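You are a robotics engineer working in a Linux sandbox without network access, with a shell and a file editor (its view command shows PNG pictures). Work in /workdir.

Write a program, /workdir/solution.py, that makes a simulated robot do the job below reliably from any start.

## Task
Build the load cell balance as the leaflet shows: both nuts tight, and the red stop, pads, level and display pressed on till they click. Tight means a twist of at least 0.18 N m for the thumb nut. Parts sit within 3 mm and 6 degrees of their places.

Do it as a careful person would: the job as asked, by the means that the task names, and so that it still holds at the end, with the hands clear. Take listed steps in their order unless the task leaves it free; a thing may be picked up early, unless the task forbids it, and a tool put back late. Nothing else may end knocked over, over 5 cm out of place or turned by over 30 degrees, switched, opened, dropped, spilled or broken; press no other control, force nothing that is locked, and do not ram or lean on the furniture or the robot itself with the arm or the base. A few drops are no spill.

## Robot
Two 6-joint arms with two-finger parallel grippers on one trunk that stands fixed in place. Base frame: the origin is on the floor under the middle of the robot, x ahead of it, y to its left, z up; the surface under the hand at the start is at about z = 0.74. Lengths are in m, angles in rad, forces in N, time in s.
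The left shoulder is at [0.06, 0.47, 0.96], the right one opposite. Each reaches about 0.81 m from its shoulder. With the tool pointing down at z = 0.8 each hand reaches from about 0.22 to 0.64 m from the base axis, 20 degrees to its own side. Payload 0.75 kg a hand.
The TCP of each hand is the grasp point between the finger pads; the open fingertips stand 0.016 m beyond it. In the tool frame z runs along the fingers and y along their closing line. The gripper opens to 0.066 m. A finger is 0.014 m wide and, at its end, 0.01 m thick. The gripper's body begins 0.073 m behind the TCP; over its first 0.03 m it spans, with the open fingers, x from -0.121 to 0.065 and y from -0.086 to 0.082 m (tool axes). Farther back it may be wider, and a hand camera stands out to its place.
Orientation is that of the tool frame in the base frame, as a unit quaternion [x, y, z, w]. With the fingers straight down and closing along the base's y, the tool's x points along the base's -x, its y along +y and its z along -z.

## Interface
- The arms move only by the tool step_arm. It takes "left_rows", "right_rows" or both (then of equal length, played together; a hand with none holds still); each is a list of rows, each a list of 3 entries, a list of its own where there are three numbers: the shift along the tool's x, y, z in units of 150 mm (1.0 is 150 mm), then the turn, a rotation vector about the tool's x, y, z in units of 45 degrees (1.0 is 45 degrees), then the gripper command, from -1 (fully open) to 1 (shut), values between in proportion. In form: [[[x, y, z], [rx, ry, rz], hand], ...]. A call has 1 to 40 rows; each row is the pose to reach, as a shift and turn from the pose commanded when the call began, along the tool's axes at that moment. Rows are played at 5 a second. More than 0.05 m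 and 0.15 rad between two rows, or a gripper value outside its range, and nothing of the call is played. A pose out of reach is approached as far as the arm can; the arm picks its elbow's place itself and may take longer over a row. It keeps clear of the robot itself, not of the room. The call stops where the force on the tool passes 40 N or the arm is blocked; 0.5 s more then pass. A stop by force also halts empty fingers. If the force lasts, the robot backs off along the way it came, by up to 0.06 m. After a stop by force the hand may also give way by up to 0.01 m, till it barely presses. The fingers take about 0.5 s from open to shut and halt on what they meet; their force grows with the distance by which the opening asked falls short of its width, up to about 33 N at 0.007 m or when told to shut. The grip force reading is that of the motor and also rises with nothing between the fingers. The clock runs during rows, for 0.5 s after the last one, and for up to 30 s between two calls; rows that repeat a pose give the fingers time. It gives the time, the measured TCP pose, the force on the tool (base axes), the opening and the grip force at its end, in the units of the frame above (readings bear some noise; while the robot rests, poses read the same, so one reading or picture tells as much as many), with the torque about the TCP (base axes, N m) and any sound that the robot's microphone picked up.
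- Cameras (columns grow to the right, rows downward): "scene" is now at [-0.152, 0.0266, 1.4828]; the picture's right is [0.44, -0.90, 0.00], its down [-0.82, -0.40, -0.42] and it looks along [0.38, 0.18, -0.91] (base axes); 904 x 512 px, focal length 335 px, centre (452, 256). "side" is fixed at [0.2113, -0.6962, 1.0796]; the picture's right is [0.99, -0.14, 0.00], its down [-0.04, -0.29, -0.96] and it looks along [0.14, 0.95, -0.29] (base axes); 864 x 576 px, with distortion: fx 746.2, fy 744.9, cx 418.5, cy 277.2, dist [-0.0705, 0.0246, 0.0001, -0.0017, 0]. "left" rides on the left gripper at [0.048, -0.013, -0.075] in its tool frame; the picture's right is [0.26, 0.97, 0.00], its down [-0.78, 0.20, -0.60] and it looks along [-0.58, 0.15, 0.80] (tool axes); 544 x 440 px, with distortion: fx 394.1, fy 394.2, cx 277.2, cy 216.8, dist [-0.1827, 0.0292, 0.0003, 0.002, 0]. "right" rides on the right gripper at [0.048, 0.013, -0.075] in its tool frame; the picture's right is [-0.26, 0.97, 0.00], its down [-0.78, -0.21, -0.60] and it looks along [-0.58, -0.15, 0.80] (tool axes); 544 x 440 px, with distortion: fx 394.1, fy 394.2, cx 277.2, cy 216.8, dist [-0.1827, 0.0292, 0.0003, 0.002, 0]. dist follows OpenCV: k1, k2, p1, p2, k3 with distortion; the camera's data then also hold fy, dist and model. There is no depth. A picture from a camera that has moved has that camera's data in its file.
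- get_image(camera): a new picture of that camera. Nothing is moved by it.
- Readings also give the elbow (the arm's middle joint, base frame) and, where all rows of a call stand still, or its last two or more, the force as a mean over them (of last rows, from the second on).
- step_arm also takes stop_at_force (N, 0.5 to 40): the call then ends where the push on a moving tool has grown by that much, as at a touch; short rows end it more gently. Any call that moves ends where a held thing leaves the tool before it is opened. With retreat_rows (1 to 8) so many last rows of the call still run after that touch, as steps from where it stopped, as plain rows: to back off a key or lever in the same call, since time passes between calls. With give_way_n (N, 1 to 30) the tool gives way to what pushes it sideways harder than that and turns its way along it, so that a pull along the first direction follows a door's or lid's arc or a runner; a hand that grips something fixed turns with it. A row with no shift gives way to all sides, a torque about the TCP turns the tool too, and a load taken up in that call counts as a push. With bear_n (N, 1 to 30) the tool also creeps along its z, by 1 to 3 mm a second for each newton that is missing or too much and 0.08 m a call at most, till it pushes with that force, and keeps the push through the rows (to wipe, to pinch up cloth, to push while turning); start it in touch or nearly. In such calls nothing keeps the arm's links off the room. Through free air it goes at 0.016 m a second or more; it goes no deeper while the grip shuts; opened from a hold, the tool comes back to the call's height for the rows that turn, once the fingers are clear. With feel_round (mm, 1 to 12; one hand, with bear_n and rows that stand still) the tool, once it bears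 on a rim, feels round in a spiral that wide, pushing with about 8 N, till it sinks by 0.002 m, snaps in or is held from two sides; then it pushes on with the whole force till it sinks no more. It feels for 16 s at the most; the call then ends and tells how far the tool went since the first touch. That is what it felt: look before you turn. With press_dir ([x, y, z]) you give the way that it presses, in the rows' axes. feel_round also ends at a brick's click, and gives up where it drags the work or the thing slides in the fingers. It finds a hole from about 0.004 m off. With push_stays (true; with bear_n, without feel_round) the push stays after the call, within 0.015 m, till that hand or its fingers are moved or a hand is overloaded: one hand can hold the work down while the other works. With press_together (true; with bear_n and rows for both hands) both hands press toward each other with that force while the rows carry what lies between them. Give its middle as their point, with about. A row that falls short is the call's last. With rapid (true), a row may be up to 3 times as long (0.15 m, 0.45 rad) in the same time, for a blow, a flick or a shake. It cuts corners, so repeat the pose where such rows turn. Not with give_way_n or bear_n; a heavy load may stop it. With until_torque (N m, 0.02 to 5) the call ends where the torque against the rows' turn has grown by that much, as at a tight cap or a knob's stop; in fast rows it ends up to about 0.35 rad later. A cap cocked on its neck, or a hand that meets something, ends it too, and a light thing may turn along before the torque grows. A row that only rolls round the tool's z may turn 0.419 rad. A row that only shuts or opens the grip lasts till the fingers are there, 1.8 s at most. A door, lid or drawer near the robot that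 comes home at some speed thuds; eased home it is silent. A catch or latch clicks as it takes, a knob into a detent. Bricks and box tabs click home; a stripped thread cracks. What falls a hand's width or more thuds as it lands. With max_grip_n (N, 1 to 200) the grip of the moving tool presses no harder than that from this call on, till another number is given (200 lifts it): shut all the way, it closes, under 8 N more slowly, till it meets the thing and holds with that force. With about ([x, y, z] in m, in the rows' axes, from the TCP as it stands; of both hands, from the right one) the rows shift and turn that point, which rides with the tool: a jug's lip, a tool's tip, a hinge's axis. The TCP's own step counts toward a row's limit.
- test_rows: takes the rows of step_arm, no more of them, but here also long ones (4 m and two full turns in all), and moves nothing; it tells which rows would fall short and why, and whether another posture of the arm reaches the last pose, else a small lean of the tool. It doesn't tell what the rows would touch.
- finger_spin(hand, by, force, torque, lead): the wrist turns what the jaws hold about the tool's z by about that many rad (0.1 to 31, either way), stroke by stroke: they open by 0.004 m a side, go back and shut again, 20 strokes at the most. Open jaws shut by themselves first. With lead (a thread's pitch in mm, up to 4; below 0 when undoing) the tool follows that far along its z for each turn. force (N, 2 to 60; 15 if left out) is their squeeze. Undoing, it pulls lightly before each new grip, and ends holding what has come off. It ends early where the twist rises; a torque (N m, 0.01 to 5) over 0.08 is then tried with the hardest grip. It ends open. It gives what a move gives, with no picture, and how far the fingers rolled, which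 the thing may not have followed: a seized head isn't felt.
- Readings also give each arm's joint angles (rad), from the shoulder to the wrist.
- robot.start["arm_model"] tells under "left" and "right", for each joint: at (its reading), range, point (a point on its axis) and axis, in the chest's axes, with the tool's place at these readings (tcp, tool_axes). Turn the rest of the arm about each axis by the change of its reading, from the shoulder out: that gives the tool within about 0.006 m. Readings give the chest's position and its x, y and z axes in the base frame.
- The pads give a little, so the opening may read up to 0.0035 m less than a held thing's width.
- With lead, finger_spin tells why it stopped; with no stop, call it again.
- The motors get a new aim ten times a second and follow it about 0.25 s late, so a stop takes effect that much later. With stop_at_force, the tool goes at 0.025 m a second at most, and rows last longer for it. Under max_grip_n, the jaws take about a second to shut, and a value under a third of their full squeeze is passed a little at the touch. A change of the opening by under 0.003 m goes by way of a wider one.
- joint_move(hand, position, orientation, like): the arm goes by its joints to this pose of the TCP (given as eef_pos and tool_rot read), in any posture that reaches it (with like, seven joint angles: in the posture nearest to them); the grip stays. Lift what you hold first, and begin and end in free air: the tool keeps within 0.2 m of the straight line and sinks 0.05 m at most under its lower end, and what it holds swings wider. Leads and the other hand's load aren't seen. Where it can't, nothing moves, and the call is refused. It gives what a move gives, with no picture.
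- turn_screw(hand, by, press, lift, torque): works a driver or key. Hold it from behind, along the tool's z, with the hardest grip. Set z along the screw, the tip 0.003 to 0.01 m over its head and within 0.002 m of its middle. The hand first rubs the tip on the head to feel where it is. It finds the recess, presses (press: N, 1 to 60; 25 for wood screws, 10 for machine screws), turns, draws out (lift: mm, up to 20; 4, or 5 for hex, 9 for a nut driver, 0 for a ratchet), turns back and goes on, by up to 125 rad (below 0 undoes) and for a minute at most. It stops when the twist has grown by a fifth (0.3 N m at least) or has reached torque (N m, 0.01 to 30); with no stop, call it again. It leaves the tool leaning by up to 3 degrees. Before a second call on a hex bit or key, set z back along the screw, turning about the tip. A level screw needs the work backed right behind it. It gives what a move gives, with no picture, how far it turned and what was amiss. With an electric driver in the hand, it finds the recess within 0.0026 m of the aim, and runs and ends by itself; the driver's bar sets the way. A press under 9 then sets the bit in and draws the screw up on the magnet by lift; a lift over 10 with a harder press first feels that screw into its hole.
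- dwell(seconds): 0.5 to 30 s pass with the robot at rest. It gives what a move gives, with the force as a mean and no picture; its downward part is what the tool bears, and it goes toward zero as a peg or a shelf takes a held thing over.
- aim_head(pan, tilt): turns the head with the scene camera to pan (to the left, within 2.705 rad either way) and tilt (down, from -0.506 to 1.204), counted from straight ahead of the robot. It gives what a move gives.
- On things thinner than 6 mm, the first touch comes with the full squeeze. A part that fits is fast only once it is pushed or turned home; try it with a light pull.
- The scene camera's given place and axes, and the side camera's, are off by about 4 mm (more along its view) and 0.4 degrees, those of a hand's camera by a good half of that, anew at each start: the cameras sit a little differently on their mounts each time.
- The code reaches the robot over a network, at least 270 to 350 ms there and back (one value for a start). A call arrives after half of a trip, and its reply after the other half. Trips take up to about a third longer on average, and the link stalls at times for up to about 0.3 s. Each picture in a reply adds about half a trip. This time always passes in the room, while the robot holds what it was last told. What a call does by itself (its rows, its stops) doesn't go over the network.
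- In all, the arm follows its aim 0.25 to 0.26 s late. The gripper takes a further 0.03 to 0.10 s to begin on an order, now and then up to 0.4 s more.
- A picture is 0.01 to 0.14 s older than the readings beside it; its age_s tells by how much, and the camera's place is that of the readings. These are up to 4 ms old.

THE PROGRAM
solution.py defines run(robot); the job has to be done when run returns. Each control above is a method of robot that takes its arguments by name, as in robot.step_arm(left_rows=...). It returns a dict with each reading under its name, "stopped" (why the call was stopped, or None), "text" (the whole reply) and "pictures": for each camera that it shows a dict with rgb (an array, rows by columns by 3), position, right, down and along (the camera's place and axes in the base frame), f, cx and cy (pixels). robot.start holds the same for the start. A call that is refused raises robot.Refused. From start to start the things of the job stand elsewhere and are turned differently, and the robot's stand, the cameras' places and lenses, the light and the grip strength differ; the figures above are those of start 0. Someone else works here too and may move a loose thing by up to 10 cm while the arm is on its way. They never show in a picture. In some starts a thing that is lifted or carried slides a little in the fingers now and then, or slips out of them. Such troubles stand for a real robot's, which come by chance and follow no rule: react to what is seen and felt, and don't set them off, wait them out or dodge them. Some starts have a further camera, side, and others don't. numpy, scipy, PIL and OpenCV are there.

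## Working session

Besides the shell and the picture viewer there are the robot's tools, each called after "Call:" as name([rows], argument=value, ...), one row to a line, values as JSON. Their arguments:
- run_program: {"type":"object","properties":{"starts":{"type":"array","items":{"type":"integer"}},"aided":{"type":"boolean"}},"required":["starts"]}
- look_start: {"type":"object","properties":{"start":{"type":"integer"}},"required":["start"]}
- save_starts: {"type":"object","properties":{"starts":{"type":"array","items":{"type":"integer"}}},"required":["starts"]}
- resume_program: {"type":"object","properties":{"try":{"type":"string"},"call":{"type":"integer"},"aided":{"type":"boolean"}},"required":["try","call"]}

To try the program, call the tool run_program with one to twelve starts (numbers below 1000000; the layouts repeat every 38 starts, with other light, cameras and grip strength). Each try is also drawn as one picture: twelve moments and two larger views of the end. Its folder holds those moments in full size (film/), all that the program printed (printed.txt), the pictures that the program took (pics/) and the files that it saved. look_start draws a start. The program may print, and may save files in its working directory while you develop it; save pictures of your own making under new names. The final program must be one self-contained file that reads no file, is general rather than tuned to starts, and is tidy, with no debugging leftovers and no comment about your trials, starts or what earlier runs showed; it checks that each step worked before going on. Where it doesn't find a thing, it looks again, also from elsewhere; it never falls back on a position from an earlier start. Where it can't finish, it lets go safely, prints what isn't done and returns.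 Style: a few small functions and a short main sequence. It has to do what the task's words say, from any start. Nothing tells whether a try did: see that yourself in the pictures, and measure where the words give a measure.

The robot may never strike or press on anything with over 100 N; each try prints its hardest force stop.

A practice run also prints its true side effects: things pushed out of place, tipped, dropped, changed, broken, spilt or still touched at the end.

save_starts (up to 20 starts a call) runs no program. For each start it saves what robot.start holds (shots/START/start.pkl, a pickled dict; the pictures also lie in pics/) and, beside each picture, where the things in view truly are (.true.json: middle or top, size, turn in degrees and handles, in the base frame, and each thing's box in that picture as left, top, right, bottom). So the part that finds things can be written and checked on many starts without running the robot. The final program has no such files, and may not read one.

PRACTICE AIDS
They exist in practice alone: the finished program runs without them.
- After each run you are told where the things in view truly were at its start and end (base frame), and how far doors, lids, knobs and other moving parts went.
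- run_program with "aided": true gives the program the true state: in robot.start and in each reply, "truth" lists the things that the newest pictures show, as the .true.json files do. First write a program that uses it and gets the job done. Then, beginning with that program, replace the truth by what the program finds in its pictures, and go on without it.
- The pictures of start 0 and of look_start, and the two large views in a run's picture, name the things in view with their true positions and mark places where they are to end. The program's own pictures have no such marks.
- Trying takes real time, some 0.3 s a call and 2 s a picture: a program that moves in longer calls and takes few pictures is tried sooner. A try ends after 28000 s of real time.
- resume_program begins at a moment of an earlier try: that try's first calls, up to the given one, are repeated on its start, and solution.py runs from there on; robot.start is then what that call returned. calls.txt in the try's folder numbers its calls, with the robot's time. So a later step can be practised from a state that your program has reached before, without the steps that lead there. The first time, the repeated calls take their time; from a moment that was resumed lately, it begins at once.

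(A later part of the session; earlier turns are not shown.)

```bash
cd /workdir; sed -n 180,300p src/h_hand.py; ls runs/038_start203/pics | tail -12
```

```text
            arm.creep(at(z=goal) @ tool, free=False)
        else:
            arm.move(at(z=goal) @ tool, 3, free=False)
        *beside, height = (arm.tool - tool)[:3, 3]
        say("lower", goal, (arm.tool - tool)[:3, 3], arm.reply[arm.side + "_contact_force"], arm.clicked)
        if height > max(goal + 6, 2.8) or norm(beside) > 3.5:
            return False
    if step.kind is NUT:
        return height < step.depth - 1.2 + slack and norm(beside) < 2.2
    return step.kind is PAN or height < 2.8


def snap_on(arm, tool, step):
    """Lowers a part into its catch and presses harder and harder; tells whether it clicked."""
    arm.creep(at(z=step.depth - 3) @ tool, free=False)
    say("lower", step.depth - 3, (arm.tool - tool)[:3, 3], arm.reply[arm.side + "_contact_force"], arm.clicked)
    if (arm.tool - tool)[2, 3] < step.depth - 1.5:
        arm.move(at(z=-1) @ tool, 3, free=False)
        say("lower", -1, (arm.tool - tool)[:3, 3], arm.reply[arm.side + "_contact_force"], arm.clicked)
    for force in 4, 8, 13, 18, 24:
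        if arm.clicked or (force > 10 and (arm.tool - tool)[2, 3] > 2.8):
            break
        arm.press(force)
        say("press", force, (arm.tool - tool)[:3, 3], arm.reply[arm.side + "_contact_force"], arm.clicked)
    return arm.clicked


def insert(bench, step, place):
    """Lines the held part up and lowers it, trying round its seat if it does not go on."""
    arm = bench.arm
    line_up(bench, step, place, 10)
    for count, shift in enumerate([(0.2, 0), (0.9, 0), (-0.8, 0), (0.2, 1.1), (0.2, -1.1), (1.9, 0)]):
        tool = line_up(bench, step, place, 3, *shift)
        try:
            home = snap_on(arm, tool, step) if step.clicks else lower(arm, tool, step, min(0.35 * count, 1.4))
        except Blocked:
            home = step.clicks and arm.clicked
        if home:
            if step.kind is NUT:
                arm.roll(min(arm.q[5] + 1.5, 2.9), 0.2, until_torque=0.15)
            open_up(bench)
            if arm.clicked or not step.clicks:
                return
            arm.relax()
            arm.grip(0)
        arm.move(at(z=step.depth + 10) @ tool, 6)
    raise Trouble("the %s does not go on" % step.name)


def fit_on(bench, step, pose):
    """Sets the held part on its seat, turned as the pose has it; a nut also gets its first turn."""
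    thing, grasp = bench.held
    arm, place = grasp.arm, inv(bench.seat(step)) @ pose
    travel(bench, arm, at(z=step.depth + 10) @ pose @ grasp.hold @ at(z=-30))
    try:
        insert(bench, step, place)
        let_go(bench)
    finally:
        if arm.clicked if step.clicks else not (bench.held and arm.gap > 1):
            thing.pose = bench.seat(step) @ place @ at(z=5 * (step.kind is NUT))
            bench.built[step.name], bench.held = thing, None
            bench.loose.remove(thing)
        bench.allow_for_sliding(0.5)


def confirm(bench, name):
    """Checks by sight that a part sits on its seat."""
    arm = bench.arm
    for side in None, 0, 70, -70:
        view = arm.look() if side is None else view_from(bench, arm, bench.built[name].pose[:3, 3], 60, side, 170)
        see_base(bench, arm, view)
        if see_built(bench, view, name):
            return
    del bench.built[name]
    raise Trouble("the %s is not to be seen on its seat" % name)


def push_pan(bench, seat, offset):
    """Straddles the pan's rim where it ought to be, and brings it there by nearly shutting the fingers."""
    heading = np.arctan2(offset[1], offset[0])
    goal = at(*seat[:3, 3] + (0, 0, 3)) @ rz(heading) @ at(-1.2)
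    options = [(grasp, goal @ turn @ grasp.hold) for grasp in grasps(bench.arms, PAN) for turn in QUARTERS[1::2]]
    grasp, tool = min(options, key=lambda option: option[0].arm.strain(at(z=20) @ option[1]) + 4 * option[0].lean ** 2
                      + (option[0].arm is not bench.arm))
    arm = grasp.arm
    call_up(bench, arm)
    arm.opening = 20 + 2 * norm(offset)
    travel(bench, arm, lifted(tool, 28))
    see_base(bench, arm, arm.look())
    arm.move(lifted(tool, 16), 6)
    arm.settle(lifted(tool, 15), 1.5)
    arm.move(tool, 5)
    if (arm.tool - tool)[2, 3] < 6:
        arm.settle(tool, 0.8)
        arm.grip(5)
        say("pushed", arm.side, grasp.lean, (arm.tool - tool)[:3, 3], arm.gap)
        arm.grip(16)
    arm.move(lifted(arm.tool, 30), 8)


def centre_pan(bench, step):
    """Looks down on the pan, and pushes it by its rim till it has dropped over the pads."""
    pan, seat, shows = bench.built[step.name], bench.seat(step), False
    for side in 0, 0, 40, -40, 0, 40, -40:
        arm = bench.arm
        arm.opening = OPEN
        view = view_from(bench, arm, apply(seat, (0, 0, 26)), 20, side, 240)
        see_base(bench, arm, view)
        if see_built(bench, view, step.name):
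            *offset, height = apply(pan.pose, (0, 0, 13)) - apply(seat, (0, 0, 13))
            say("pan off", np.array(offset), height, np.degrees(np.arccos(pan.pose[2, 2])), true("round pan"), true("carrier"))
            if norm(offset) < 1.8 and height < 0.8:
                return
            push_pan(bench, seat, offset)
            shows = True
    if not shows:
        del bench.built[step.name]
    raise Trouble("the pan does not sit on the pads")


# ---------------------------------------------------------------- screwing
896_right.json
896_right.png
898_right.json
898_right.png
903_right.json
903_right.png
905_right.json
905_right.png
907_right.json
907_right.png
916_right.json
916_right.png
```

```bash
cd /workdir; cat src/i_job.py; cat src/c_parts.py
```

```text
# ---------------------------------------------------------------- the job

@dataclass
class Step:
    name: str
    kind: Kind
    host: str           # the part that it goes on
    place: np.ndarray   # its pose on that part
    depth: float        # how far above its seat it first touches
    clicks: bool = False


TIGHT = 0.18   # N m
ACROSS = rz(-np.pi / 2)
STEPS = [Step("red stop", STOP, "base", at(*PEG), 6, True),
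         Step("first spacer", SPACER, "base", at(*STUD) @ ACROSS, 41),
         Step("load cell", CELL, "base", at(*STUD, 11.6) @ ACROSS @ at(53), 30),
         Step("first nut", NUT, "base", at(*STUD, 34.3), 7.5),
         Step("second spacer", SPACER, "load cell", at(53, 0, 22.7), 28.5),
         Step("carrier", CARRIER, "load cell", at(53, 0, 34.3), 17),
         Step("second nut", NUT, "carrier", at(z=9), 8),
         *[Step("pad %d" % (k + 1), PAD, "carrier", peg, 7, True) for k, peg in enumerate(CARRIER_PEGS)],
         Step("level", LEVEL, "base", at(*RING), 5, True),
         Step("display", DISPLAY, "base", at(*BRACKETS) @ ACROSS, 4, True),
         Step("pan", PAN, "carrier", at(z=22), 6)]


def mount(bench, step, thorough):
    """Takes a part of the step's kind to its seat."""
    for count in range(9):
        plan, grasp = choose(bench, thorough and count < 5)
        say(step.name, plan.kind.name, np.ptp(plan.kind.corners, axis=0), grasp.arm.side, round(np.degrees(grasp.lean)), grasp.skew, grasp.width, plan.thing.pose[:2, 3].round())
        if approach(bench, plan.thing, grasp):
            pick(bench, plan.thing, grasp)
            _, pose, last = plan.onward(grasp)
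            if pose is None:
                raise Trouble("the %s cannot be set as it is held" % plan.kind.name)
            if last and plan.kind is step.kind:
                return fit_on(bench, step, pose)
            if last:
                plan.thing.kind, grasp = plan.kind.righted(grasp)
                bench.held = plan.thing, grasp
            say("staging", pose[:3, 3])
            set_down(bench, pose)
    raise Trouble("the %s cannot be brought to its seat" % step.kind.name)


def free_hand(bench):
    """Takes the working hand up from the work, and sets down what it still holds."""
    arm = bench.arm
    if arm is None or arm.parked:
        return
    if not (bench.held and arm.gap > 1):
        bench.held = None
        arm.grip(max(arm.opening, arm.gap + 12))
    arm.move(at(z=35) @ arm.tool, 8, free=False)
    if bench.held:
        thing, grasp = bench.held
        room = Room(bench, thing)
        spots = [room.best(grasp, thing.kind, spot) for spot in room.free_spots(thing.kind, bench.plate[:2, 3])]
        _, spot = min(spots, key=lambda option: option[0], default=(0, None))
        set_down(bench, bench.taken_from if spot is None else spot)


def do(bench, step, attempt):
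    if step.name not in bench.built:
        if attempt or bench.plate is None:
            bench.survey(0.2 + 0.15 * (attempt // 2) * (-1) ** attempt, step.kind)
        for arm in bench.arms:
            if not arm.calibrated:
                calibrate(bench, arm)
        mount(bench, step, attempt < 2)
    if step.kind is PAN:
        return centre_pan(bench, step)
    confirm(bench, step.name)
    if step.kind is NUT:
        screw(bench, step)


def insist(bench, step):
    """Does a step, beginning anew after each trouble; tells whether it is done."""
    for attempt in range(9):
        try:
            if attempt:
                free_hand(bench)
            do(bench, step, attempt)
            return True
        except Trouble as trouble:
            print("%s: %s" % (step.name, trouble))
    return False


def withdraw(bench):
    for _ in range(3):
        try:
            free_hand(bench)
            for arm in bench.arms:
                park(bench, arm)
            return
        except Trouble as trouble:
            print("withdrawing: %s" % trouble)


def run(robot):
    bench = Bench(robot)
    for arm in bench.arms:
        arm.rest()
    left = [step.name for step in itertools.dropwhile(lambda step: insist(bench, step), STEPS)]
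    withdraw(bench)
    print("Not done: " + ", ".join(left) if left else "The balance is built.")

# ---------------------------------------------------------------- the shapes of things
# An edge point is a row: place, direction, outward direction, and the mix of R, G, B that is
# greater inside than outside; after it, above 0 where brighter will also do, below 0 where darker will.

BRIGHT, DARK, EITHER = (0.5, 0.2, 0.3, 0), (-0.33, -0.33, -0.33, 0), (0.33, 0.33, 0.33, -1)
RED, BLUE, WARM, LIME = (1, -1, 0, 0), (-0.5, -0.5, 1, 0), (1, -0.4, -0.6, 0), (0, 0.8, -1, 0)
GLEAMING, BORE = (1, -0.4, -0.6, 0.5), (-1, 0.4, 0.6, -0.5)   # glare can turn brass white


def polygon(corners, step=2.0):
    """Points and outward normals along a polygon given anticlockwise."""
    corners, rows = np.array(corners, float), []
    for a, b in zip(corners, np.roll(corners, -1, 0)):
        length = norm(b - a)
        x, y = (b - a) / length
        rows += [[*(a + s * np.array([x, y])), y, -x] for s in np.linspace(1.2, length - 1.2, max(2, int(length / step)))]
    return np.array(rows)


def rectangle(length, width, x=0, step=2.0):
    return polygon(np.array([(-1, -1), (1, -1), (1, 1), (-1, 1)]) * (length / 2, width / 2) + (x, 0), step)


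def circle(radius, x=0, y=0, count=32):
    """A negative radius makes a hole."""
    angles = np.arange(count) * 2 * np.pi / count
    out = np.c_[np.cos(angles), np.sin(angles)]
    return np.c_[radius * out + (x, y), out]


def flat(line, z, colour):
    zero = np.zeros(len(line))
    return np.c_[line[:, :2], z + zero, -line[:, 3], line[:, 2], zero, line[:, 2:], zero, np.tile(colour, (len(line), 1))]


def prism(line, low, high, colour, eye):
    """The level edges of an upright body that bound it as seen from the eye."""
    facing = ((eye[:2] - line[:, :2]) * line[:, 2:]).sum(1) > 0
    top, foot = flat(line[facing != (eye[2] > high)], high, colour), flat(line[facing != (eye[2] < low)], low, colour)
    top[:, 8], foot[:, 8] = 1, -1
    return np.vstack([top, foot])


def cylinder(radius, low, high, colour, eye, x=0, y=0, count=32):
    towards = eye[:2] - (x, y)
    angles = np.arctan2(*towards[::-1]) + np.array([-1, 1]) * np.arccos(min(1, radius / norm(towards)))
    flanks = [[x + radius * np.cos(a), y + radius * np.sin(a), z, 0, 0, 1, np.cos(a), np.sin(a), 0, *colour]
              for a in angles for z in np.arange(low + 1.5, high - 1, 3)]
    return np.vstack([prism(circle(radius, x, y, count), low, high, colour, eye), *flanks])


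PLATE_TOP = 14.0
STUD, PEG, RING, BRACKETS = (22.1, 83.1), (22.1, -22.9), (-54.8, -94.9), (-53.8, 70.2)
BRACKET = np.array([(21.6, 12.1), (21.6, 35.6), (-21.6, 35.6), (-21.6, 12.1),
                    (-18.6, 12.1), (-18.6, 32.6), (18.6, 32.6), (18.6, 12.1)])
PLATE_RIM = flat(rectangle(169.5, 249.5, step=5), -1.2, BRIGHT)
BRACKET_RIMS = np.vstack([polygon(side * BRACKET + BRACKETS, 3) for side in (1, -1)])


def plate_shape(eye):
    """The base, from the middle of its top face."""
    return np.vstack([PLATE_RIM, prism(BRACKET_RIMS, 0, 4.1, DARK, eye),
                      prism(circle(14.5, *RING), 0, 4.6, DARK, eye), prism(circle(-11.4, *RING), 0, 4.6, DARK, eye)])


FINGERTIP = 16.0


def finger_shape(gap):
    """The edges that a hand's camera sees of its fingers, in the tool's frame."""
    lines = [((-1.6, -0.35, 15.9), (8.1, -0.35, 15.9), (0, -1, 0.3), 8),
             ((-1.6, -0.35, 15.9), (-19.3, 4.5, -34.1), (0, -1, 0), 20),
             ((8.1, 2.3, 15.9), (14.3, 14.8, -14.1), (1, 0, 1), 16)]
    rows = np.array([[*point, *np.subtract(b, a) / norm(np.subtract(b, a)), *out]
                     for a, b, out, count in lines for point in np.linspace(a, b, count + 2)[1:-1]])
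    rows[:, 1] += gap / 2
    rows = np.vstack([rows, rows * ((1, -1, 1) * 3)])
    return lambda eye: np.c_[rows, np.tile(DARK, (len(rows), 1))]


BLADE = np.array([(-1.6, -0.4, 15.9), (8.1, -0.4, 15.9), (8.1, 2.3, 15.9), (-23.2, 5.5, -45), (-23.2, 27, -45),
                  (20.7, 3, -45), (20.7, 27.6, -45)])
KNUCKLE = np.array([(x, y, z) for x, z in ((24.8, -38), (0, -45), (20, -62)) for y in (4.5, 30)])


def finger_bodies(gap):
    return [(body + (0, gap / 2, 0)) * (1, side, 1) for body in (BLADE, KNUCKLE) for side in (1, -1)]


def block(length, width, height, x=0, y=0):
    return np.array(list(itertools.product((x - length / 2, x + length / 2), (y - width / 2, y + width / 2), (0, height))))


def drum(radius, height, x=0, y=0):
    return np.array([(*point, z) for point in circle(radius * 1.04, x, y, 12)[:, :2] for z in (0, height)])


def holes(x, z, radii, colour):
    """The stud's hole at x and the pins' holes beside it."""
    return np.vstack([flat(circle(radii[abs(k)], x + 15 * k, 0, 14), z, colour) for k in (-1, 0, 1)])


def grip(width, x=0, z=9, yaw=0):
    """Where the fingers pinch a part, and how wide it is there."""
    return rz(yaw) @ at(x, 0, z), width


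@dataclass(eq=False)
class Kind:
    """A kind of part.  Its frame lies in the middle of its foot, with x along it."""
    name: str
    bodies: list        # convex bodies that hold it
    shape: object       # eye -> edge points
    grips: list
    paint: dict         # colours -> the share of its footprint that they cover from afar
    turns: int = 24     # how many ways round it fits
    guises: int = 1     # how many more ways round it looks alike from afar
    fell_from: "Kind" = None
    fall: np.ndarray = None   # the turn by which it fell from that

    @property
    def upright(self):
        return self.fell_from.upright if self.fell_from else self

    def righted(self, grasp):
        """What a fallen part and its grasp are once the hand has turned it back."""
        holds = [inv(self.fall) @ rz(2 * np.pi * k / self.turns) @ grasp.hold for k in range(self.turns)]
        return self.fell_from, replace(grasp, hold=min(holds, key=lambda hold: hold[2, 2]))

    @property
    def corners(self):
        return np.vstack(self.bodies)

    @property
    def headings(self):
        return [rz(k * np.pi / 12) for k in range(0, 24 // self.turns, 2)]

    @cached_property
    def sole(self):
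        """Points all over its underside."""
        feet = [body[body[:, 2] == 0] for body in self.bodies]
        return np.unique([(a + share * (b - a)).round() for foot in feet for a, b in itertools.combinations(foot, 2)
                          for share in np.linspace(0, 1, int(norm(b - a) / 15) + 2)], axis=0)


QUARTERS = [rz(k * np.pi / 2) for k in range(4)]
CROSS = polygon([apply(turn, (x, y, 0))[:2] for turn in QUARTERS for x, y in ((55, -12), (55, 12), (12, 12))], 3)
CARRIER_PEGS = [turn @ at(46, 0, 9) for turn in QUARTERS]
SPACER_TOP = np.vstack([flat(rectangle(46, 26), 11.8, BLUE), holes(0, 11.6, (3.9, 2.9), (0, 0, -1, 0))])
NUT_RIM, NUT_BORE = circle(12.75, count=48), flat(circle(3.7, count=16), 13.7, BORE)
CELL_TOP = np.vstack([flat(rectangle(152, 28, step=3), 22.6, EITHER), flat(rectangle(42, 21.5, step=3), 22.9, EITHER),
                      holes(-53, 22.7, (3.5, 2.5), DARK)])
CARRIER_TOP = np.vstack([holes(0, 8.7, (3.7, 2.7), DARK),
                         *[flat(circle(2.7, *peg[:2, 3], 12), 15.4, BRIGHT) for peg in CARRIER_PEGS]])
DISPLAY_TOP = np.vstack([flat(rectangle(40, 22, -8), 21.4, BRIGHT), flat(circle(5.5, 22, 0, 20), 22, RED)])
PAN_RIM, PAN_FLOOR = flat(circle(66, count=120), 26, EITHER), flat(circle(59.2, count=80), 8, BRIGHT)


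def nut_shape(eye):
    rim = prism(NUT_RIM, 4.4, 14, WARM, eye)
    rim[rim[:, 2] == 14, 9:] = GLEAMING
    return np.vstack([rim, flat(NUT_RIM[NUT_RIM[:, 2:] @ eye[:2] > 13], 14, EITHER), NUT_BORE])


def fallen_nut(eye):
    """A nut as it shows from beside or below, with its boss."""
    rim, boss = cylinder(12.75, 4.4, 14, GLEAMING, eye, count=48), flat(circle(8.2), 0, GLEAMING)
    beside = norm((boss[:, :3] + (eye - boss[:, :3]) * 4.4 / eye[2])[:, :2], axis=1) > 13
    rim[rim[:, 2] == 14, 9:] = boss[~beside, 9:] = EITHER
    shows = np.where(beside, (boss[:, 6:8] @ eye[:2] > 8) == (eye[2] > 0), eye[2] < 0)
    bore = flat(circle(3.4, count=24), 0.3, BORE)
    return np.vstack([rim, boss[shows], bore] if eye[2] < -40 else [rim, boss[shows]])


def fallen_spacer(eye):
    flanks = [[x, y, z, 0, 0, 1, x, y, 0, *BLUE] for x, y, z in itertools.product((-22.6, 22.6), (-12.6, 12.6), range(2, 11, 2))
              if (eye[0] / x > 1) != (eye[1] / y > 1)]
    return np.vstack([prism(rectangle(46, 26), 0.2, 11.8, (*BLUE[:3], -0.5), eye), *flanks])


def fallen(kind, shape, size, turns, heading=0):
    """A kind as it lies when it has fallen over, with its top toward x."""
    length, width, height = size
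    rest, nearly = (at(z=height / 2) @ ry(angle) @ rz(heading) @ at(z=-length / 2) for angle in (np.pi / 2, 1.4))

    def tipped(eye):
        rows = shape(apply(inv(rest), eye))
        return np.c_[apply(rest, rows[:, :3]), *(rows[:, k:k + 3] @ rest[:3, :3].T for k in (3, 6)), rows[:, 9:]]
    grips = [grip(width, 3 * np.cos(yaw), max(9, height / 2), yaw) for yaw in (0, np.pi)]
    return Kind(kind.name, [block(*size)], tipped, grips, {}, turns, fell_from=kind, fall=nearly)


def pan_shape(eye):
    return np.vstack([PAN_RIM, PAN_FLOOR[PAN_FLOOR[:, 6:8] @ eye[:2] < 56 + 0.3 * eye[2]]])


STOP = Kind("red stop", [drum(8, 12)], lambda eye: cylinder(7.85, 0.5, 10.5, RED, eye), [grip(16)], {"red": 1})
SPACER = Kind("spacer", [block(46, 26, 12)], lambda eye: SPACER_TOP, [grip(26), grip(46, yaw=np.pi / 2)], {"blue": 1}, 2)
CELL = Kind("load cell", [block(152, 28, 23), block(34, 6, 43, 53), drum(3, 51, 53)], lambda eye: CELL_TOP,
            [grip(28, x, 12, yaw) for x in (-10, 10) for yaw in (0, np.pi)], {"grey white": 1, "white": 0.15}, 1, 2)
NUT = Kind("thumb nut", [drum(13, 14)], nut_shape, [grip(26, z=10.5)], {"brass": 1})
CARRIER = Kind("carrier", [block(110, 24, 9), block(24, 110, 9), *[drum(3, 16, *peg[:2, 3]) for peg in CARRIER_PEGS]],
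               lambda eye: np.vstack([prism(CROSS, 0.3, 8.7, DARK, eye), CARRIER_TOP]),
               [grip(24, -25, 8, yaw) for yaw in (0, np.pi / 2)], {"black": 1}, 2, 2)
PAD = Kind("pad", [drum(7, 19)], lambda eye: cylinder(6.85, 0.5, 18, WARM, eye), [grip(14, z=11)], {"orange": 1})
LEVEL = Kind("level", [drum(11, 16)], lambda eye: np.vstack([cylinder(11, 0.5, 15, EITHER, eye), flat(circle(9), 16, LIME)]),
             [grip(22, z=13)], {"white lime": 1, "lime": 0.15})
DISPLAY = Kind("display", [block(64, 36, 22)], lambda eye: np.vstack([prism(rectangle(64, 36), 0.5, 20, DARK, eye), DISPLAY_TOP]),
               [grip(64 if k % 2 else 36, 0, 13, k * np.pi / 2) for k in range(4)],
               {"black grey white red lime": 1, "black": 0.3, "white lime": 0.1, "red": 0.01}, 1, 2)
PAN = Kind("pan", [drum(66, 26)], pan_shape, [(at(0, side * 62.5, 18) @ rx(-side * 0.25), 2) for side in (1, -1)],
           {"grey white": 1})
BASE = Kind("base", [block(170, 250, PLATE_TOP)], plate_shape, [], {"white": 1}, 1, 2)
NUT_ON_RIM = fallen(NUT, fallen_nut, (14, 26, 26), 1)
POSTURES = {NUT: [NUT, NUT_ON_RIM, fallen(NUT_ON_RIM, NUT_ON_RIM.shape, (26, 26, 14), 24)],
            SPACER: [SPACER, fallen(SPACER, fallen_spacer, (12, 26, 46), 2),
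                     fallen(SPACER, fallen_spacer, (12, 46, 26), 2, np.pi / 2)]}
PLATE_BODIES = [block(170, 250, 0), drum(3, 41, *STUD), block(4, 34, 19, *STUD), drum(3, 6, *PEG),
                drum(14.5, 5, *RING), block(43, 71, 4, *BRACKETS)]


@dataclass(eq=False)
class Thing:
    kind: Kind
    pose: np.ndarray

    @property
    def bodies(self):
        return [apply(self.pose, body) for body in self.kind.bodies]


@lru_cache
def hand_points(gap):
    """Points on the side of a gripper that faces its work."""
    fingers = [(x * (7.5 + 20 * back), side * (gap / 2 + y * (10 + 16 * back)), FINGERTIP - 61 * back)
               for back in np.linspace(0, 1, 6) for x in (-1, 0, 1) for y in (0, 0.5, 1) for side in (1, -1)]
    slabs = [(-30, 30, 87, -70), (40, 67, 25, -66), (-122, -40, 27, -85)]
    return np.array(fingers + [(x, y, z) for x0, x1, wide, z in slabs for x in np.linspace(x0, x1, 7)
                               for y in np.linspace(-wide, wide, wide // 7 + 1)])
```

View /workdir/runs/038_start203/pics/916_right.png

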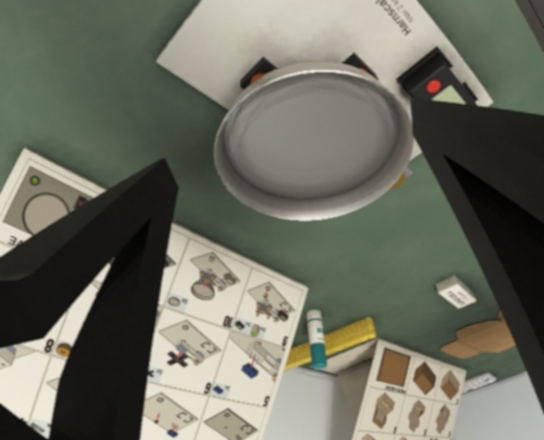

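```bash
cd /workdir; ls runs/038_start203/film; sed -n 1,180p src/h_hand.py; ls dev; grep -h "pan off\|pushed" runs/03[0-7]*/printed.txt | cut -c1-220
```

```text
00_0s.png
01_52s.png
02_113s.png
03_182s.png
04_305s.png
05_473s.png
06_650s.png
07_848s.png
08_1048s.png
09_1291s.png
10_1569s.png
11_1791s.png

# ---------------------------------------------------------------- looking closely

LOOSE_SPREAD = [25, 25, 1.2, 0.003, 0.003, 0.3]
HELD_SPREADS = ([1.5, 0.7, 1.0, 0.02, 0.02, 0.02], 12), ([5, 1.5, 5, 0.08, 0.2, 0.05], 45)
BUILT_SPREAD = [1.3, 1.3, 0.6, 0.004, 0.004, 0.025]
PLAY = {NUT: ([2, 2, 2, 0.002, 0.002, 0.002], 18), PAN: ([6, 6, 3, 0.06, 0.06, 0.01], 36)}


def holes_show(view, pose):
    """Above 0 where a load cell at this pose has its holes, below 0 where it has its stud and pins instead."""
    x, y = np.mgrid[-6:6.1:0.6, -6:6.1:0.6]
    score = 0
    for middle, radius in (-68, 2.5), (-53, 3.5), (-38, 2.5):
        uv = view.project(apply(pose, np.dstack([x + middle, y, np.full_like(x, 22.7)])))
        if sample(view.free, uv).min() > 0.5:
            spot = np.clip(np.hypot(x, y) - radius, -0.5, 0.5)
            score += np.nan_to_num(np.corrcoef(sample(view.image, uv).mean(2).ravel(), spot.ravel())[0, 1]) - 0.74
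    return score


def posture(view, thing, fit):
    """Which way up a part lies that fits poorly.  An upright nut's outline half fits one upside down."""
    ground = at(*thing.pose[:2, 3], TABLE + PLATE_TOP * (thing.pose[2, 3] > TABLE + PLATE_TOP / 2))
    fits = [(view.fit(kind.shape, ground @ heading, LOOSE_SPREAD, 90), kind)
            for kind in POSTURES[thing.kind.upright] for heading in kind.headings]
    good = [(other, kind) for other, kind in fits if other.share > 0.62 and other.hits > 30]
    return max([(fit, thing.kind), *good], key=lambda option: option[0].share - 0.2 * (option[1] is NUT))


def sight(bench, arm, thing, roughly):
    """Corrects the pose of a loose part by a picture from the hand; tells whether it changed much."""
    view, kind = arm.look(), thing.kind
    turns = (-0.2, 0, 0.2) if roughly and kind.turns < 24 else (0,)
    guises = [rz(2 * np.pi * k / kind.guises / kind.turns) for k in range(kind.guises if roughly else 1)]
    fit = max((view.fit(kind.shape, thing.pose @ guise, LOOSE_SPREAD, 60 if roughly else 15, turns) for guise in guises),
              key=lambda fit: quality(fit) + (1000 * holes_show(view, fit.pose) if kind is CELL else 0))
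    if roughly and fit.share < 0.82 and kind.upright in POSTURES:
        fit, thing.kind = posture(view, thing, fit)
    note("sight", view, thing.kind, fit, thing.pose)
    if fit.share < (0.7 if kind is PAN and roughly else 0.55):
        bench.misses += [thing] * roughly
        raise Trouble("the %s is not where it seemed to be" % kind.name)
    change = twist(inv(thing.pose) @ fit.pose)
    thing.pose = at(*fit.pose[:3, 3]) @ rz(yaw_of(fit.pose))
    return norm(change[:2]) > 10 or abs(change[5]) > 0.15 or thing.kind is not kind


def see_held(view, thing, grasp):
    """Corrects how a part lies in the fingers, and marks what it covers.  Of the pan, too little shows."""
    tool, kind = grasp.arm.tool, thing.kind
    thing.pose, pinch = tool @ inv(grasp.hold), tool @ at(*PINCH)
    if kind is not PAN:
        tight, wide = (max((view.fit(kind.shape, thing.pose @ rz(turn), spread, span, axes=pinch) for turn in {0, grasp.skew}),
                           key=quality) for spread, span in HELD_SPREADS)
        fit = wide if quality(wide) > 1.4 * quality(tight) else tight
        note("held" if fit is tight else "held wide", view, kind, fit, thing.pose)
        if fit.share < 0.4:
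            raise Trouble("the %s is not to be seen in the fingers" % kind.name)
        thing.pose, grasp.hold, grasp.skew = fit.pose, inv(fit.pose) @ tool, 0
    for body in thing.bodies:
        view.hide(body)


def see_base(bench, arm, view):
    """Corrects the arm's errors by what shows of the base."""
    free = view.free.copy()
    for thing in bench.built.values():
        for body in thing.bodies:
            view.hide(body)
    fit = max((view.fit(plate_shape, bench.plate, [3, 3, 1.5, 0.005, 0.005, 0.02], span) for span in (0, 18)), key=quality)
    learnt = fit.hits > 15 and arm.learn(view, fit, bench.plate, PLATE_SPREAD)
    note("plate %s" % learnt, view, BASE, fit, bench.plate)
    view.free = free


def see_built(bench, view, name):
    """Corrects the pose of a part of the balance; tells whether it shows where it should."""
    thing, names = bench.built[name], list(bench.built)
    for later in names[names.index(name) + 1:]:
        for body in bench.built[later].bodies:
            view.hide(body)
    spread, widest = PLAY.get(thing.kind, (BUILT_SPREAD, 18))
    fit = max((view.fit(thing.kind.shape, thing.pose, spread, span) for span in (0, widest)), key=quality)
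    note("built", view, thing.kind, fit, thing.pose)
    shows = fit.share > 0.5 and fit.hits > 14
    if shows:
        thing.pose = fit.pose
    return shows


# ---------------------------------------------------------------- handling parts

def approach(bench, thing, grasp):
    """Goes to a loose part by sight; tells whether it lies as the grasp expects."""
    arm, back = grasp.arm, 40 + 0.6 * np.ptp(thing.kind.corners[:, 0])
    call_up(bench, arm)
    arm.opening = OPEN
    travel(bench, arm, thing.pose @ grasp.hold @ at(0.4 * back - 18, 0, -back))
    if sight(bench, arm, thing, True):
        return False
    arm.opening = grasp.opening
    arm.move(thing.pose @ grasp.hold @ at(z=-26), 20)
    return not sight(bench, arm, thing, False)


def pick(bench, thing, grasp):
    arm, tool = grasp.arm, thing.pose @ grasp.hold
    hover = at(z=20) @ tool if grasp.tight else tool @ at(z=-24)
    bench.snags.append(tool)
    if grasp.tight:
        arm.move(at(z=2) @ hover, 6)
    arm.settle(hover, 0.45 if grasp.tight else 2.5)
    say("over", twist(inv(tool) @ arm.tool)[:3])
    if norm((arm.tool - hover)[:3, 3]) < 8:
        arm.move(tool, 6, free=False)
    if (arm.tool - tool)[2, 3] > 5:
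        raise Trouble("something is in the way beside the %s" % thing.kind.name)
    arm.settle(tool, 0.8 if thing.kind is NUT else 2)
    arm.grip(0)
    say("grip", arm.gap, grasp.width, twist(inv(tool) @ arm.tool)[:3])
    if not max(1, grasp.width - 4) < arm.gap < grasp.span + 4 + 10 * abs(grasp.skew):
        raise Trouble("the fingers missed the %s" % thing.kind.name)
    bench.snags.pop()
    grasp.hold, arm.clicked = inv(thing.pose) @ arm.tool, False
    bench.held, bench.taken_from = (thing, grasp), thing.pose
    arm.move(at(z=22) @ arm.tool, 8)
    see_held(arm.look(), thing, grasp)


def open_up(bench):
    grasp = bench.held[1]
    grasp.arm.press(*(2, 1) if grasp.arm.clicked else (0, 0.8))
    grasp.arm.grip(grasp.width + 12)


def let_go(bench):
    arm = bench.arm
    if arm.opening == 0:
        open_up(bench)
    bench.held = None
    arm.move(lifted(arm.tool, 32), 10)


def set_down(bench, spot):
    thing, grasp = bench.held
    arm = grasp.arm
    travel(bench, arm, at(z=20) @ spot @ grasp.hold)
    arm.move(at(z=-4) @ spot @ grasp.hold, 3, free=False)
    thing.pose = spot
    let_go(bench)


def line_up(bench, step, place, rise, inward=0, aside=0):
    """Brings the held part over its seat by sight; gives the tool's pose with the part seated."""
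    thing, grasp = bench.held
    arm = grasp.arm
    view = arm.look()
    see_held(view, thing, grasp)
    see_base(bench, arm, view)
    if step.host != "base":
        see_built(bench, view, step.host)
    tool = bench.seat(step) @ place @ grasp.hold
    tool = at(*apply(rz(yaw_of(tool)), (inward + 4 * max(0, grasp.lean) ** 2, aside, 0))) @ tool
    if overlap(Room(bench, thing).known, apply(tool, hand_points(grasp.width))) > 1 or not arm.reaches(tool):
        raise Trouble("the %s has slid in the fingers" % step.kind.name)
    hover = at(z=step.depth + rise) @ tool
    if norm((hover - arm.tool)[:3, 3]) > 10:
        arm.move(at(z=2) @ hover, 8)
    arm.settle(hover, 0.7 if rise < 4 else 3)
    say("lined", twist(inv(at(z=step.depth + rise) @ tool) @ arm.tool)[:3], arm.q[2])
    return tool


def lower(arm, tool, step, slack):
    """Lowers a part over what holds it; tells whether it got to its seat, or a nut onto its thread."""
    first, last = step.depth - 3, 1 if step.kind in (NUT, PAN) else -4
    for goal in np.linspace(first, last, int((first - last) / 5) + 2):
        if goal == first:
            arm.creep(at(z=goal) @ tool, free=False)
aid.py
an1.py
an2.py
an3.py
ba.py
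ba14.pkl
ba_base.py
ba_fing.py
ba_parts.py
ba_plate.pkl
ba_plate.py
build.sh
cal_off.py
cam.py
col.py
dbg.py
drift.py
e1.py
e2.py
e3.py
e4.py
e5.py
e6.py
ed.py
eff.py
eff2.py
final_038.py
fit0.py
guise2.py
guise3.py
guise_off.py
kin0.py
lags.py
land.py
lib0.py
mont.py
mv.py
mv2.py
mv3.py
mv4.py
mv5.py
mv6.py
mv7.py
mv8.py
mv9.py
mvs.py
notes.py
nut2.py
nut3.py
nut_off.py
paderr.py
pan2.py
pan_off.py
pan_off2.py
parts8.pkl
peg_off.py
plan_dbg.py
plan_dbg2.py
plan_off.py
plan_rand.py
py
relerr.py
shares.py
sol.py
src_028
src_032
src_033
src_035
src_038
state.py
stiff.py
sur_off.py
t.py
tip_p.py
tip_test.txt
tip_v.py
tip_v2.py
tip_v3.py
tip_v4.py
tip_v5.py
tq.py
truth.py
viz.py
x1.py
x2.py
x3.py
x4.py
x5.py
x6.py
```

```bash
cd /workdir; grep -H "pan off\|pushed" runs/0[23]*/printed.txt | sed 's/runs\///; s/\/printed.txt//' | cut -c1-200; cat dev/pan_off2.py; cat dev/build.sh; cat dev/dbg.py | head -60
```

```text
from notes import *
import glob,os
np.set_printoptions(precision=1,suppress=True,linewidth=200)
def cen(n,name='round pan'):
    T=[t for t in n['truth'] if name in t['name']]; return (np.array(T[0]['centre'])*1000,T[0]['tilt'],T[0]['yaw']) if T else None
for d in sorted(glob.glob('/workdir/runs/027*')):
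    N=notes(os.path.basename(d)); out=''
    for i,n in enumerate(N):
        if n['tag'] in('sight','gripped0','gripped1') and cen(n): out+=' %s %s t%d y%d'%(n['tag'][-2:],cen(n)[0][:2],*cen(n)[1:])
        if n['tag']=='hover':
            p=N[i-1]; b=cen(n,'base'); c=cen(n)
            bt=at(*b[0][:2],754)@rz(np.radians(b[2]+90))
            e=apply(inv(p['prior'])@n['fit'],(0,0,13))-apply(inv(bt),c[0])
            print(os.path.basename(d)[4:],i,'err',e,'tilt',c[1],out[-100:]); out=''
#!/bin/bash
# usage: build.sh [python lines to append]; build.sh final
cd /workdir; cat src/[a-z]_*.py > /tmp/all.py
if [ "$1" = final ]; then grep -vE '^\s*(say|note)\(' /tmp/all.py > solution.py; else (cat /tmp/all.py dev/dbg.py; echo "$1") > solution.py; fi
(cat /tmp/all.py; echo 'def say(*a): pass'; echo 'def note(*a): pass') > dev/sol.py; python3 -c "import ast;ast.parse(open('solution.py').read())"; wc -l solution.py

# ---- development helpers
import pickle, os, time as _t
np.set_printoptions(precision=2,suppress=True,linewidth=200)
cv2.setNumThreads(1)
LOGF=[None]; NOTES=[]; KINDS={k.name:k for k in (STOP,SPACER,CELL,NUT,CARRIER,PAD,LEVEL,DISPLAY,PAN,BASE)}; B=[None]
_print=print
def log(*a):
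    if LOGF[0] is None: LOGF[0]=open('log.txt','w')
    _print(*a,file=LOGF[0],flush=True)
def now(): return max(a.reply['time'] for a in B[0].arms)
def print(*a): _print('%.0f'%now(),*a); log('!!',*a)
def say(tag,*a): log(' ',tag,*[np.round(x,2) if isinstance(x,(np.ndarray,float)) else x for x in a])
def note(tag,view,kind,fit,prior):
    d=twist(inv(prior)@fit.pose); log('  [%d] %s %.2f %d'%(len(NOTES),tag,fit.share,fit.hits),d[:3].round(1),(d[3:]*1000).round())
    pickle.dump(dict(tag=tag,kind=kind.name,size=np.ptp(kind.corners,axis=0),fit=fit.pose,prior=prior,share=fit.share,hits=fit.hits,pose=view.pose,focal=view.focal,centre=view.centre,dist=view.dist,tools=[a.tool for a in B[0].arms],truth=TRUTH.get('now'),
        jpg=cv2.imencode('.jpg',view.image.round().astype(np.uint8),[cv2.IMWRITE_JPEG_QUALITY,97,cv2.IMWRITE_JPEG_SAMPLING_FACTOR,cv2.IMWRITE_JPEG_SAMPLING_FACTOR_444])[1],free=cv2.imencode('.png',view.free.astype(np.uint8))[1]),open('notes.pkl','ab')); NOTES.append(tag)
def extra(r): return [l for l in r['text'].split('\n') if not l.startswith(('left_','right_','chest','head','time','left joints','right joints'))]
def truth(robot,name,cam='scene',src=None):
    th=src if src is not None else robot.get_image(camera=cam)['truth']
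    return [t for t in th if name in t['name']]
def keep(b,name):
    d=dict(arms=[{k:v for k,v in a.__dict__.items() if k not in('robot','reply','logged')} for a in b.arms],plate=b.plate,clutter=b.clutter,loose=[(t.kind.name,t.pose) for t in b.loose],built={k:(t.kind.name,t.pose) for k,t in b.built.items()})
    pickle.dump(d,open('%s.pkl'%name,'wb')); log('kept',name,'t=%.1f'%now(),'cpu %.0f'%_t.process_time())
FROM=None; TRUTH={}
import sys as _s
def hook(robot):
    get=robot.get_image
    def get_image(**k):
        r=get(**k); TRUTH['now']=r.get('truth') or []; return r
    robot.get_image=get_image
def true(name):
    c=B[0].arm.tool[:3,3]/1000; T=sorted([t for t in TRUTH.get('now',[]) if name in t['name']],key=lambda t:norm(np.array(t['centre'])-c))
    return '(%s %s)'%(' '.join('%.1f'%(1000*x) for x in T[0]['centre']),T[0]['yaw']) if T else ''
_read=Arm.read
def _rd(a,reply):
    _read(a,reply); s=a.side
    if reply.get('stopped'): log('   stopped:',reply['stopped'][:90])
    if 'heard' in reply['text']: log('   ',[l for l in reply['text'].split('\n') if 'heard' in l])
    a.logged=reply
Arm.read=_rd
def _wrap(name):
    f=getattr(Arm,name)
    def g(a,*x,**k):
        out=f(a,*x,**k); r=a.reply; s=a.side; fr=_s._getframe(1); who=[]
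        while fr and len(who)<4: who.append(fr.f_code.co_name); fr=fr.f_back
        pickle.dump(dict(side=s,t=r['time'],who=who,command=a.command,q=a.q,angles=r[s+'_joint angles'],force=r[s+'_contact_force'],torque=r[s+'_torque'],gap=a.gap,lag=a.lag.copy(),grip=r[s+'_finger_force']),open('moves.pkl','ab')); return out
    setattr(Arm,name,g)
_wrap('play'); _wrap('roll')
_init=Bench.__init__
def _new(b,robot):
    B[0]=b; hook(robot)
    if FROM is None or robot.start['time']<1: return _init(b,robot)
    d=pickle.load(open('/workdir/runs/'+FROM+'.pkl','rb')); b.robot=robot; b.arms=[]; b.held=None; b.misses=[]; b.arm=None
    for s in d['arms']:
        a=Arm.__new__(Arm); a.calibrated=True; a.parked=a.clicked=False; a.__dict__.update(s); a.robot=robot; a.read(robot.start); a.rest=(lambda a=a: a.__dict__.pop('rest')); b.arms.append(a); b.arm=b.arm if a.parked else a
    b.plate,b.clutter=d['plate'],d['clutter']; b.loose=[Thing(KINDS[k],p) for k,p in d['loose']]; b.built={n:Thing(KINDS[k],p) for n,(k,p) in d['built'].items()}
    if b.clutter.shape!=MAP_SHAPE: b.clutter=np.full(MAP_SHAPE,TABLE,np.float32)
Bench.__init__=_new
_insist=insist; UNTIL=None
```

```bash
cd /workdir; cat src/b_vision.py; sed -n 1,200p src/f_move.py
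```

```text
# ---------------------------------------------------------------- fitting outlines to pictures

def sample(image, uv):
    uv = np.asarray(uv, np.float32)
    return cv2.remap(image, uv[..., 0], uv[..., 1], cv2.INTER_LINEAR)


class View:
    """A picture with its camera; `free` marks the pixels that nothing known stands before."""

    def __init__(self, picture):
        self.image = cv2.GaussianBlur(picture["rgb"].astype(np.float32), (0, 0), 0.7)
        self.focal = np.array([picture["f"], picture.get("fy", picture["f"])])
        self.centre = np.array([picture["cx"], picture["cy"]])
        self.dist = np.array(picture.get("dist", np.zeros(5)), float)
        axes = Rotation.from_matrix(np.c_[picture["right"], picture["down"], picture["along"]])
        self.pose = frame(axes.as_matrix(), 1000 * np.array(picture["position"]))
        self.free = np.pad(np.ones(np.array(self.image.shape[:2]) - 6, np.float32), 3)

    def pixels(self, seen):
        """Where points given in the camera's frame show in the picture."""
        x, y = np.moveaxis(seen[..., :2] / np.maximum(seen[..., 2:], 1), -1, 0)
        k1, k2, p1, p2, k3 = self.dist
        r = np.minimum(x * x + y * y, 2)
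        gain = 1 + r * (k1 + r * (k2 + r * k3))
        bent = [x * gain + 2 * p1 * x * y + p2 * (r + 2 * x * x), y * gain + 2 * p2 * x * y + p1 * (r + 2 * y * y)]
        return np.stack(bent, -1) * self.focal + self.centre

    def project(self, points):
        return self.pixels(apply(inv(self.pose), points))

    def hide(self, points, rim=3):
        """Marks what the convex body with these corners covers."""
        points = np.asarray(points)
        uv = self.project((points[:, None] + points[None]).reshape(-1, 3) / 2)
        hull = cv2.convexHull(np.clip(uv, -3000, 3000).round().astype(np.int32))
        cv2.fillConvexPoly(self.free, hull, 0)
        cv2.polylines(self.free, [hull], True, 0, 2 * rim + 1)

    def outline(self, shape, seen):
        """The shape's edge points, their pixels, outward normals and colours, and which show."""
        edges = shape(inv(seen)[:3, 3])
        points = apply(seen, edges[:, :3])
        uv = self.pixels(points)
        along, out = (self.pixels(points + 0.1 * edges[:, k:k + 3] @ seen[:3, :3].T) - uv for k in (3, 6))
        normal = along[:, ::-1] * (1, -1) / (norm(along, axis=1)[:, None] + 1e-9)
        normal *= np.where((normal * out).sum(1) < 0, -1, 1)[:, None]
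        shows = (points[:, 2] > 20) & (sample(self.free, uv[None])[0] > 0.5)
        return edges[:, :3], uv, normal, edges[:, 9:], shows

    def edge_offsets(self, uv, normal, colours, reach):
        """How far along each normal the nearest strong edge lies, and how much it counts."""
        steps = np.arange(-reach - 2, reach + 2.1, 0.5)
        line = uv[:, None] + steps[None, :, None] * normal[:, None]
        rgb = sample(self.image, line)
        value, light = (rgb * colours[:, None, :3]).sum(2), rgb.mean(2)
        drop = np.maximum(value[:, :-4] - value[:, 4:], colours[:, 3:] * (light[:, :-4] - light[:, 4:]))
        contrast = drop / ((light[:, :-4] + light[:, 4:]) / 2 + 25) * (sample(self.free, line)[:, 2:-2] > 0.5)
        before, here, after = drop[:, :-2], drop[:, 1:-1], drop[:, 2:]
        contrast = contrast[:, 1:-1] * ((here >= before) & (here > after))
        best = (np.minimum(contrast, 0.5) * np.exp(-0.5 * (steps[3:-3] / reach) ** 2)).argmax(1)
        offset = steps[3:-3] + 0.25 * (before - after) / np.minimum(before - 2 * here + after, -1e-6)
        each = np.arange(len(uv)), best
        return np.clip(offset[each], -reach - 2, reach + 2), np.clip((contrast[each] - 0.05) / 0.1, 0, 1)

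    def refine(self, shape, seen, prior, trust, reaches):
        """Draws the shape onto the picture's edges, held near the prior pose by `trust`."""
        for reach in reaches:
            points, uv, normal, colours, shows = self.outline(shape, seen)
            if shows.sum() < 8:
                return Fit(self.pose @ seen, 0, len(uv), np.zeros((6, 6)))
            points, uv, normal = points[shows], uv[shows], normal[shows]
            offset, strength = self.edge_offsets(uv, normal, colours[shows], reach)
            steps = np.diag([1e-2] * 3 + [1e-5] * 3)
            slopes = np.array([((self.pixels(apply(seen @ nudge(s), points)) - uv) * normal).sum(1) / s.sum()
                               for s in steps])
            for k in range(1, 6):
                miss = offset + ((uv - self.pixels(apply(seen, points))) * normal).sum(1)
                width = max(0.6, reach * 0.6 ** k)
                weighted = slopes * strength / (1 + (miss / width) ** 2) ** 2 / max(width, 1) ** 2
                pull = weighted @ miss - trust @ twist(inv(prior) @ seen)
                seen = seen @ nudge(np.linalg.solve(weighted @ slopes.T + trust, pull))
        hits = ((abs(miss) < 1.2) & (strength > 0.2)).sum()
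        return Fit(self.pose @ seen, hits, len(miss) - hits, weighted @ slopes.T)

    def shifts(self, shape, seen, span, count=3):
        """The shifts within `span` pixels that lay the shape's outline best on edges."""
        _, uv, normal, colours, _ = self.outline(shape, seen)
        soft, edge = cv2.GaussianBlur(np.log(self.image + 20), (0, 0), 2.5), 2 * span
        slope = np.dstack([cv2.Sobel(soft, -1, 1, 0), cv2.Sobel(soft, -1, 0, 1)]) / 8 * self.free[..., None]
        slope = np.pad(slope, ((edge, edge), (edge, edge), (0, 0)))
        near = ((uv > -span) & (uv < np.array(self.free.shape[::-1]) + span - 1)).all(1)
        score = np.zeros((2 * span // 3 + 1,) * 2, np.float32)
        for (u, v), n, c in zip(uv[near].round().astype(int) + span, normal[near], colours[near]):
            drop, other = (slope[v:v + edge + 1:3, u:u + edge + 1:3] @ -np.outer(n, mix).ravel() for mix in (c[:3], [c[3] / 3] * 3))
            score += np.clip(np.maximum(drop, other) / 2 if c[3] else drop, -0.02, 0.07)
        peaks = np.argwhere(score == cv2.dilate(score, np.ones((5, 5))))
        return sorted(3.0 * peaks[:, ::-1] - span, key=lambda s: -score[tuple(((s[::-1] + span) / 3).astype(int))])[:count]

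    def fit(self, shape, pose, spread, span=0, turns=(0,), axes=None):
        """Finds the shape near a pose, known to within `spread` along and about its own or other axes."""
        link = np.eye(4) if axes is None else inv(axes) @ pose
        change = np.array([twist(link @ nudge(step) @ inv(link)) * 1e4 for step in np.eye(6) / 1e4]) / spread
        prior, trust = inv(self.pose) @ pose, change @ change.T
        if not span:
            return self.refine(shape, prior, prior, trust, (6, 4, 3, 2))
        fits = []
        for seen in (prior @ rz(turn) for turn in turns):
            steps = np.diag([1] * 3 + [1e-3] * 3)
            slopes = np.array([(self.pixels((seen @ nudge(s))[:3, 3]) - self.pixels(seen[:3, 3])) / s.sum() for s in steps])
            gain = inv(trust) @ slopes @ inv(slopes.T @ inv(trust) @ slopes + np.eye(2))
            fits += [self.refine(shape, seen @ nudge(gain @ shift), prior, trust, (12, 8, 5, 3, 2))
                     for shift in self.shifts(shape, seen, span)]
        return max(fits, key=quality)


@dataclass
class Fit:
    pose: np.ndarray
    hits: int               # the outline's visible points that lie on an edge
    misses: int             # and those that do not
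    sharpness: np.ndarray   # inverse covariance of the pose, by the picture alone

    @property
    def share(self):
        return self.hits / (self.hits + self.misses)


def quality(fit):
    return fit.share * fit.hits



# ---------------------------------------------------------------- getting about

PLATE_SPREAD = [0.3] * 3 + [0.0015] * 3


def routes(arm, goal):
    """Straight ways from the tool to a goal, with the wrist rolling evenly, early or late."""
    start = arm.tool
    first, last = arm.solve(start), arm.solve(goal)
    count = int(max(norm((goal - start)[:3, 3]) / 28, abs(last - first).max() / 0.12)) + 2
    for pace in (lambda s: s), (lambda s: 1 - (1 - s) ** 3), (lambda s: s ** 3):
        yield [frame(arm.poses(arm.error, first + np.r_[[s] * 5, pace(s)] * (last - first))[0][:3, :3],
                     (start + s * (goal - start))[:3, 3]) for s in np.linspace(0, 1, count)]


def travel(bench, arm, goal, floor=TABLE + 30):
    """Goes to a goal, lifting the hand and its load just clear of what lies between."""
    room, points = Room(bench, bench.held and bench.held[0]), hand_points(OPEN)
    if bench.held:
        thing, grasp = bench.held
        points = np.vstack([hand_points(grasp.width), apply(inv(grasp.hold), thing.kind.sole)])
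    route = min(routes(arm, goal), key=lambda route: sum(max(0, overlap(room.wide, apply(pose, points)) - 30)
                                                         for pose in route) / len(route))
    heights = np.maximum(np.minimum(room.wide, np.maximum(widen(room.known, 12), TABLE + 60)) + 14, floor)
    needs = [max(0, overlap(heights, apply(pose, points))) for pose in route]
    route = [at(z=min(max(needs[:k + 2]), max(needs[max(0, k - 1):]))) @ pose for k, pose in enumerate(route)]
    if arm.parked:
        arm.rest()   # a stop of the other arm may have shifted this one's command
    arm.parked = False
    arm.follow([*arm.line(arm.tool, route[0], 25, gently=False), *map(arm.solve, route[1:-1]), *arm.line(route[-1], goal, 25)])


def park(bench, arm):
    if not arm.parked:
        travel(bench, arm, at(*arm.shoulder[:3, 3] + (280, 0, 60)) @ DOWN, TABLE + 140)
        arm.parked = True


def call_up(bench, arm):
    """Makes room for one arm to work."""
    bench.arm = arm
    for other in bench.arms:
        if other is not arm:
            park(bench, other)


def view_from(bench, arm, target, back, side, height):
    """A picture with a target in its clear part, from a place on the way to the arm's shoulder."""
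    way = target[:2] - arm.shoulder[:2, 3]
    ahead = at(*arm.shoulder[:2, 3], TABLE) @ rz(np.arctan2(way[1], way[0]))
    place = apply(ahead, (min(norm(way), 600) - back, side, height))
    x, y, z = target - place
    call_up(bench, arm)
    travel(bench, arm, at(*place) @ rz(np.arctan2(y, x)) @ ry(0.42 - np.arctan2(np.hypot(x, y) + 48, 75 - z)) @ DOWN,
           TABLE + min(height, 140) - 25)
    return arm.look()


def calibrate(bench, arm):
    """Learns an arm's errors from pictures of its own fingers and of the base."""
    plate, fingers, plates = bench.plate, 0, 0
    for place in (70, 0, 190), (60, 100, 130), (180, 0, 130), (60, -100, 130), (70, 0, 110):
        view = view_from(bench, arm, plate[:3, 3], *place)
        fit = view.fit(plate_shape, plate, [25] * 3 + [0.1] * 3, 60, (0,) if plates else (-0.06, 0, 0.06))
        note("calib", view, BASE, fit, plate)
        plates += fit.hits > 80 and arm.learn(view, fit, plate, PLATE_SPREAD)
        if fingers < 2:
            view.free[3:-3, 3:-3] = 1
            fit = view.fit(finger_shape(arm.gap), view.pose @ inv(nudge(arm.error[6:12]) @ arm.mount), MOUNT_SPREAD, 24)
            fingers += fit.share > 0.8 and arm.learn(view, fit, None, PLATE_SPREAD)
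    say("calibrated", arm.side, plates, fingers, arm.error[:6] * 1000, arm.error[6:9], arm.error[12:15])
    if plates < 3 or not fingers:
        raise Trouble("the %s hand cannot make out the base" % arm.side)
    arm.calibrated = True
```

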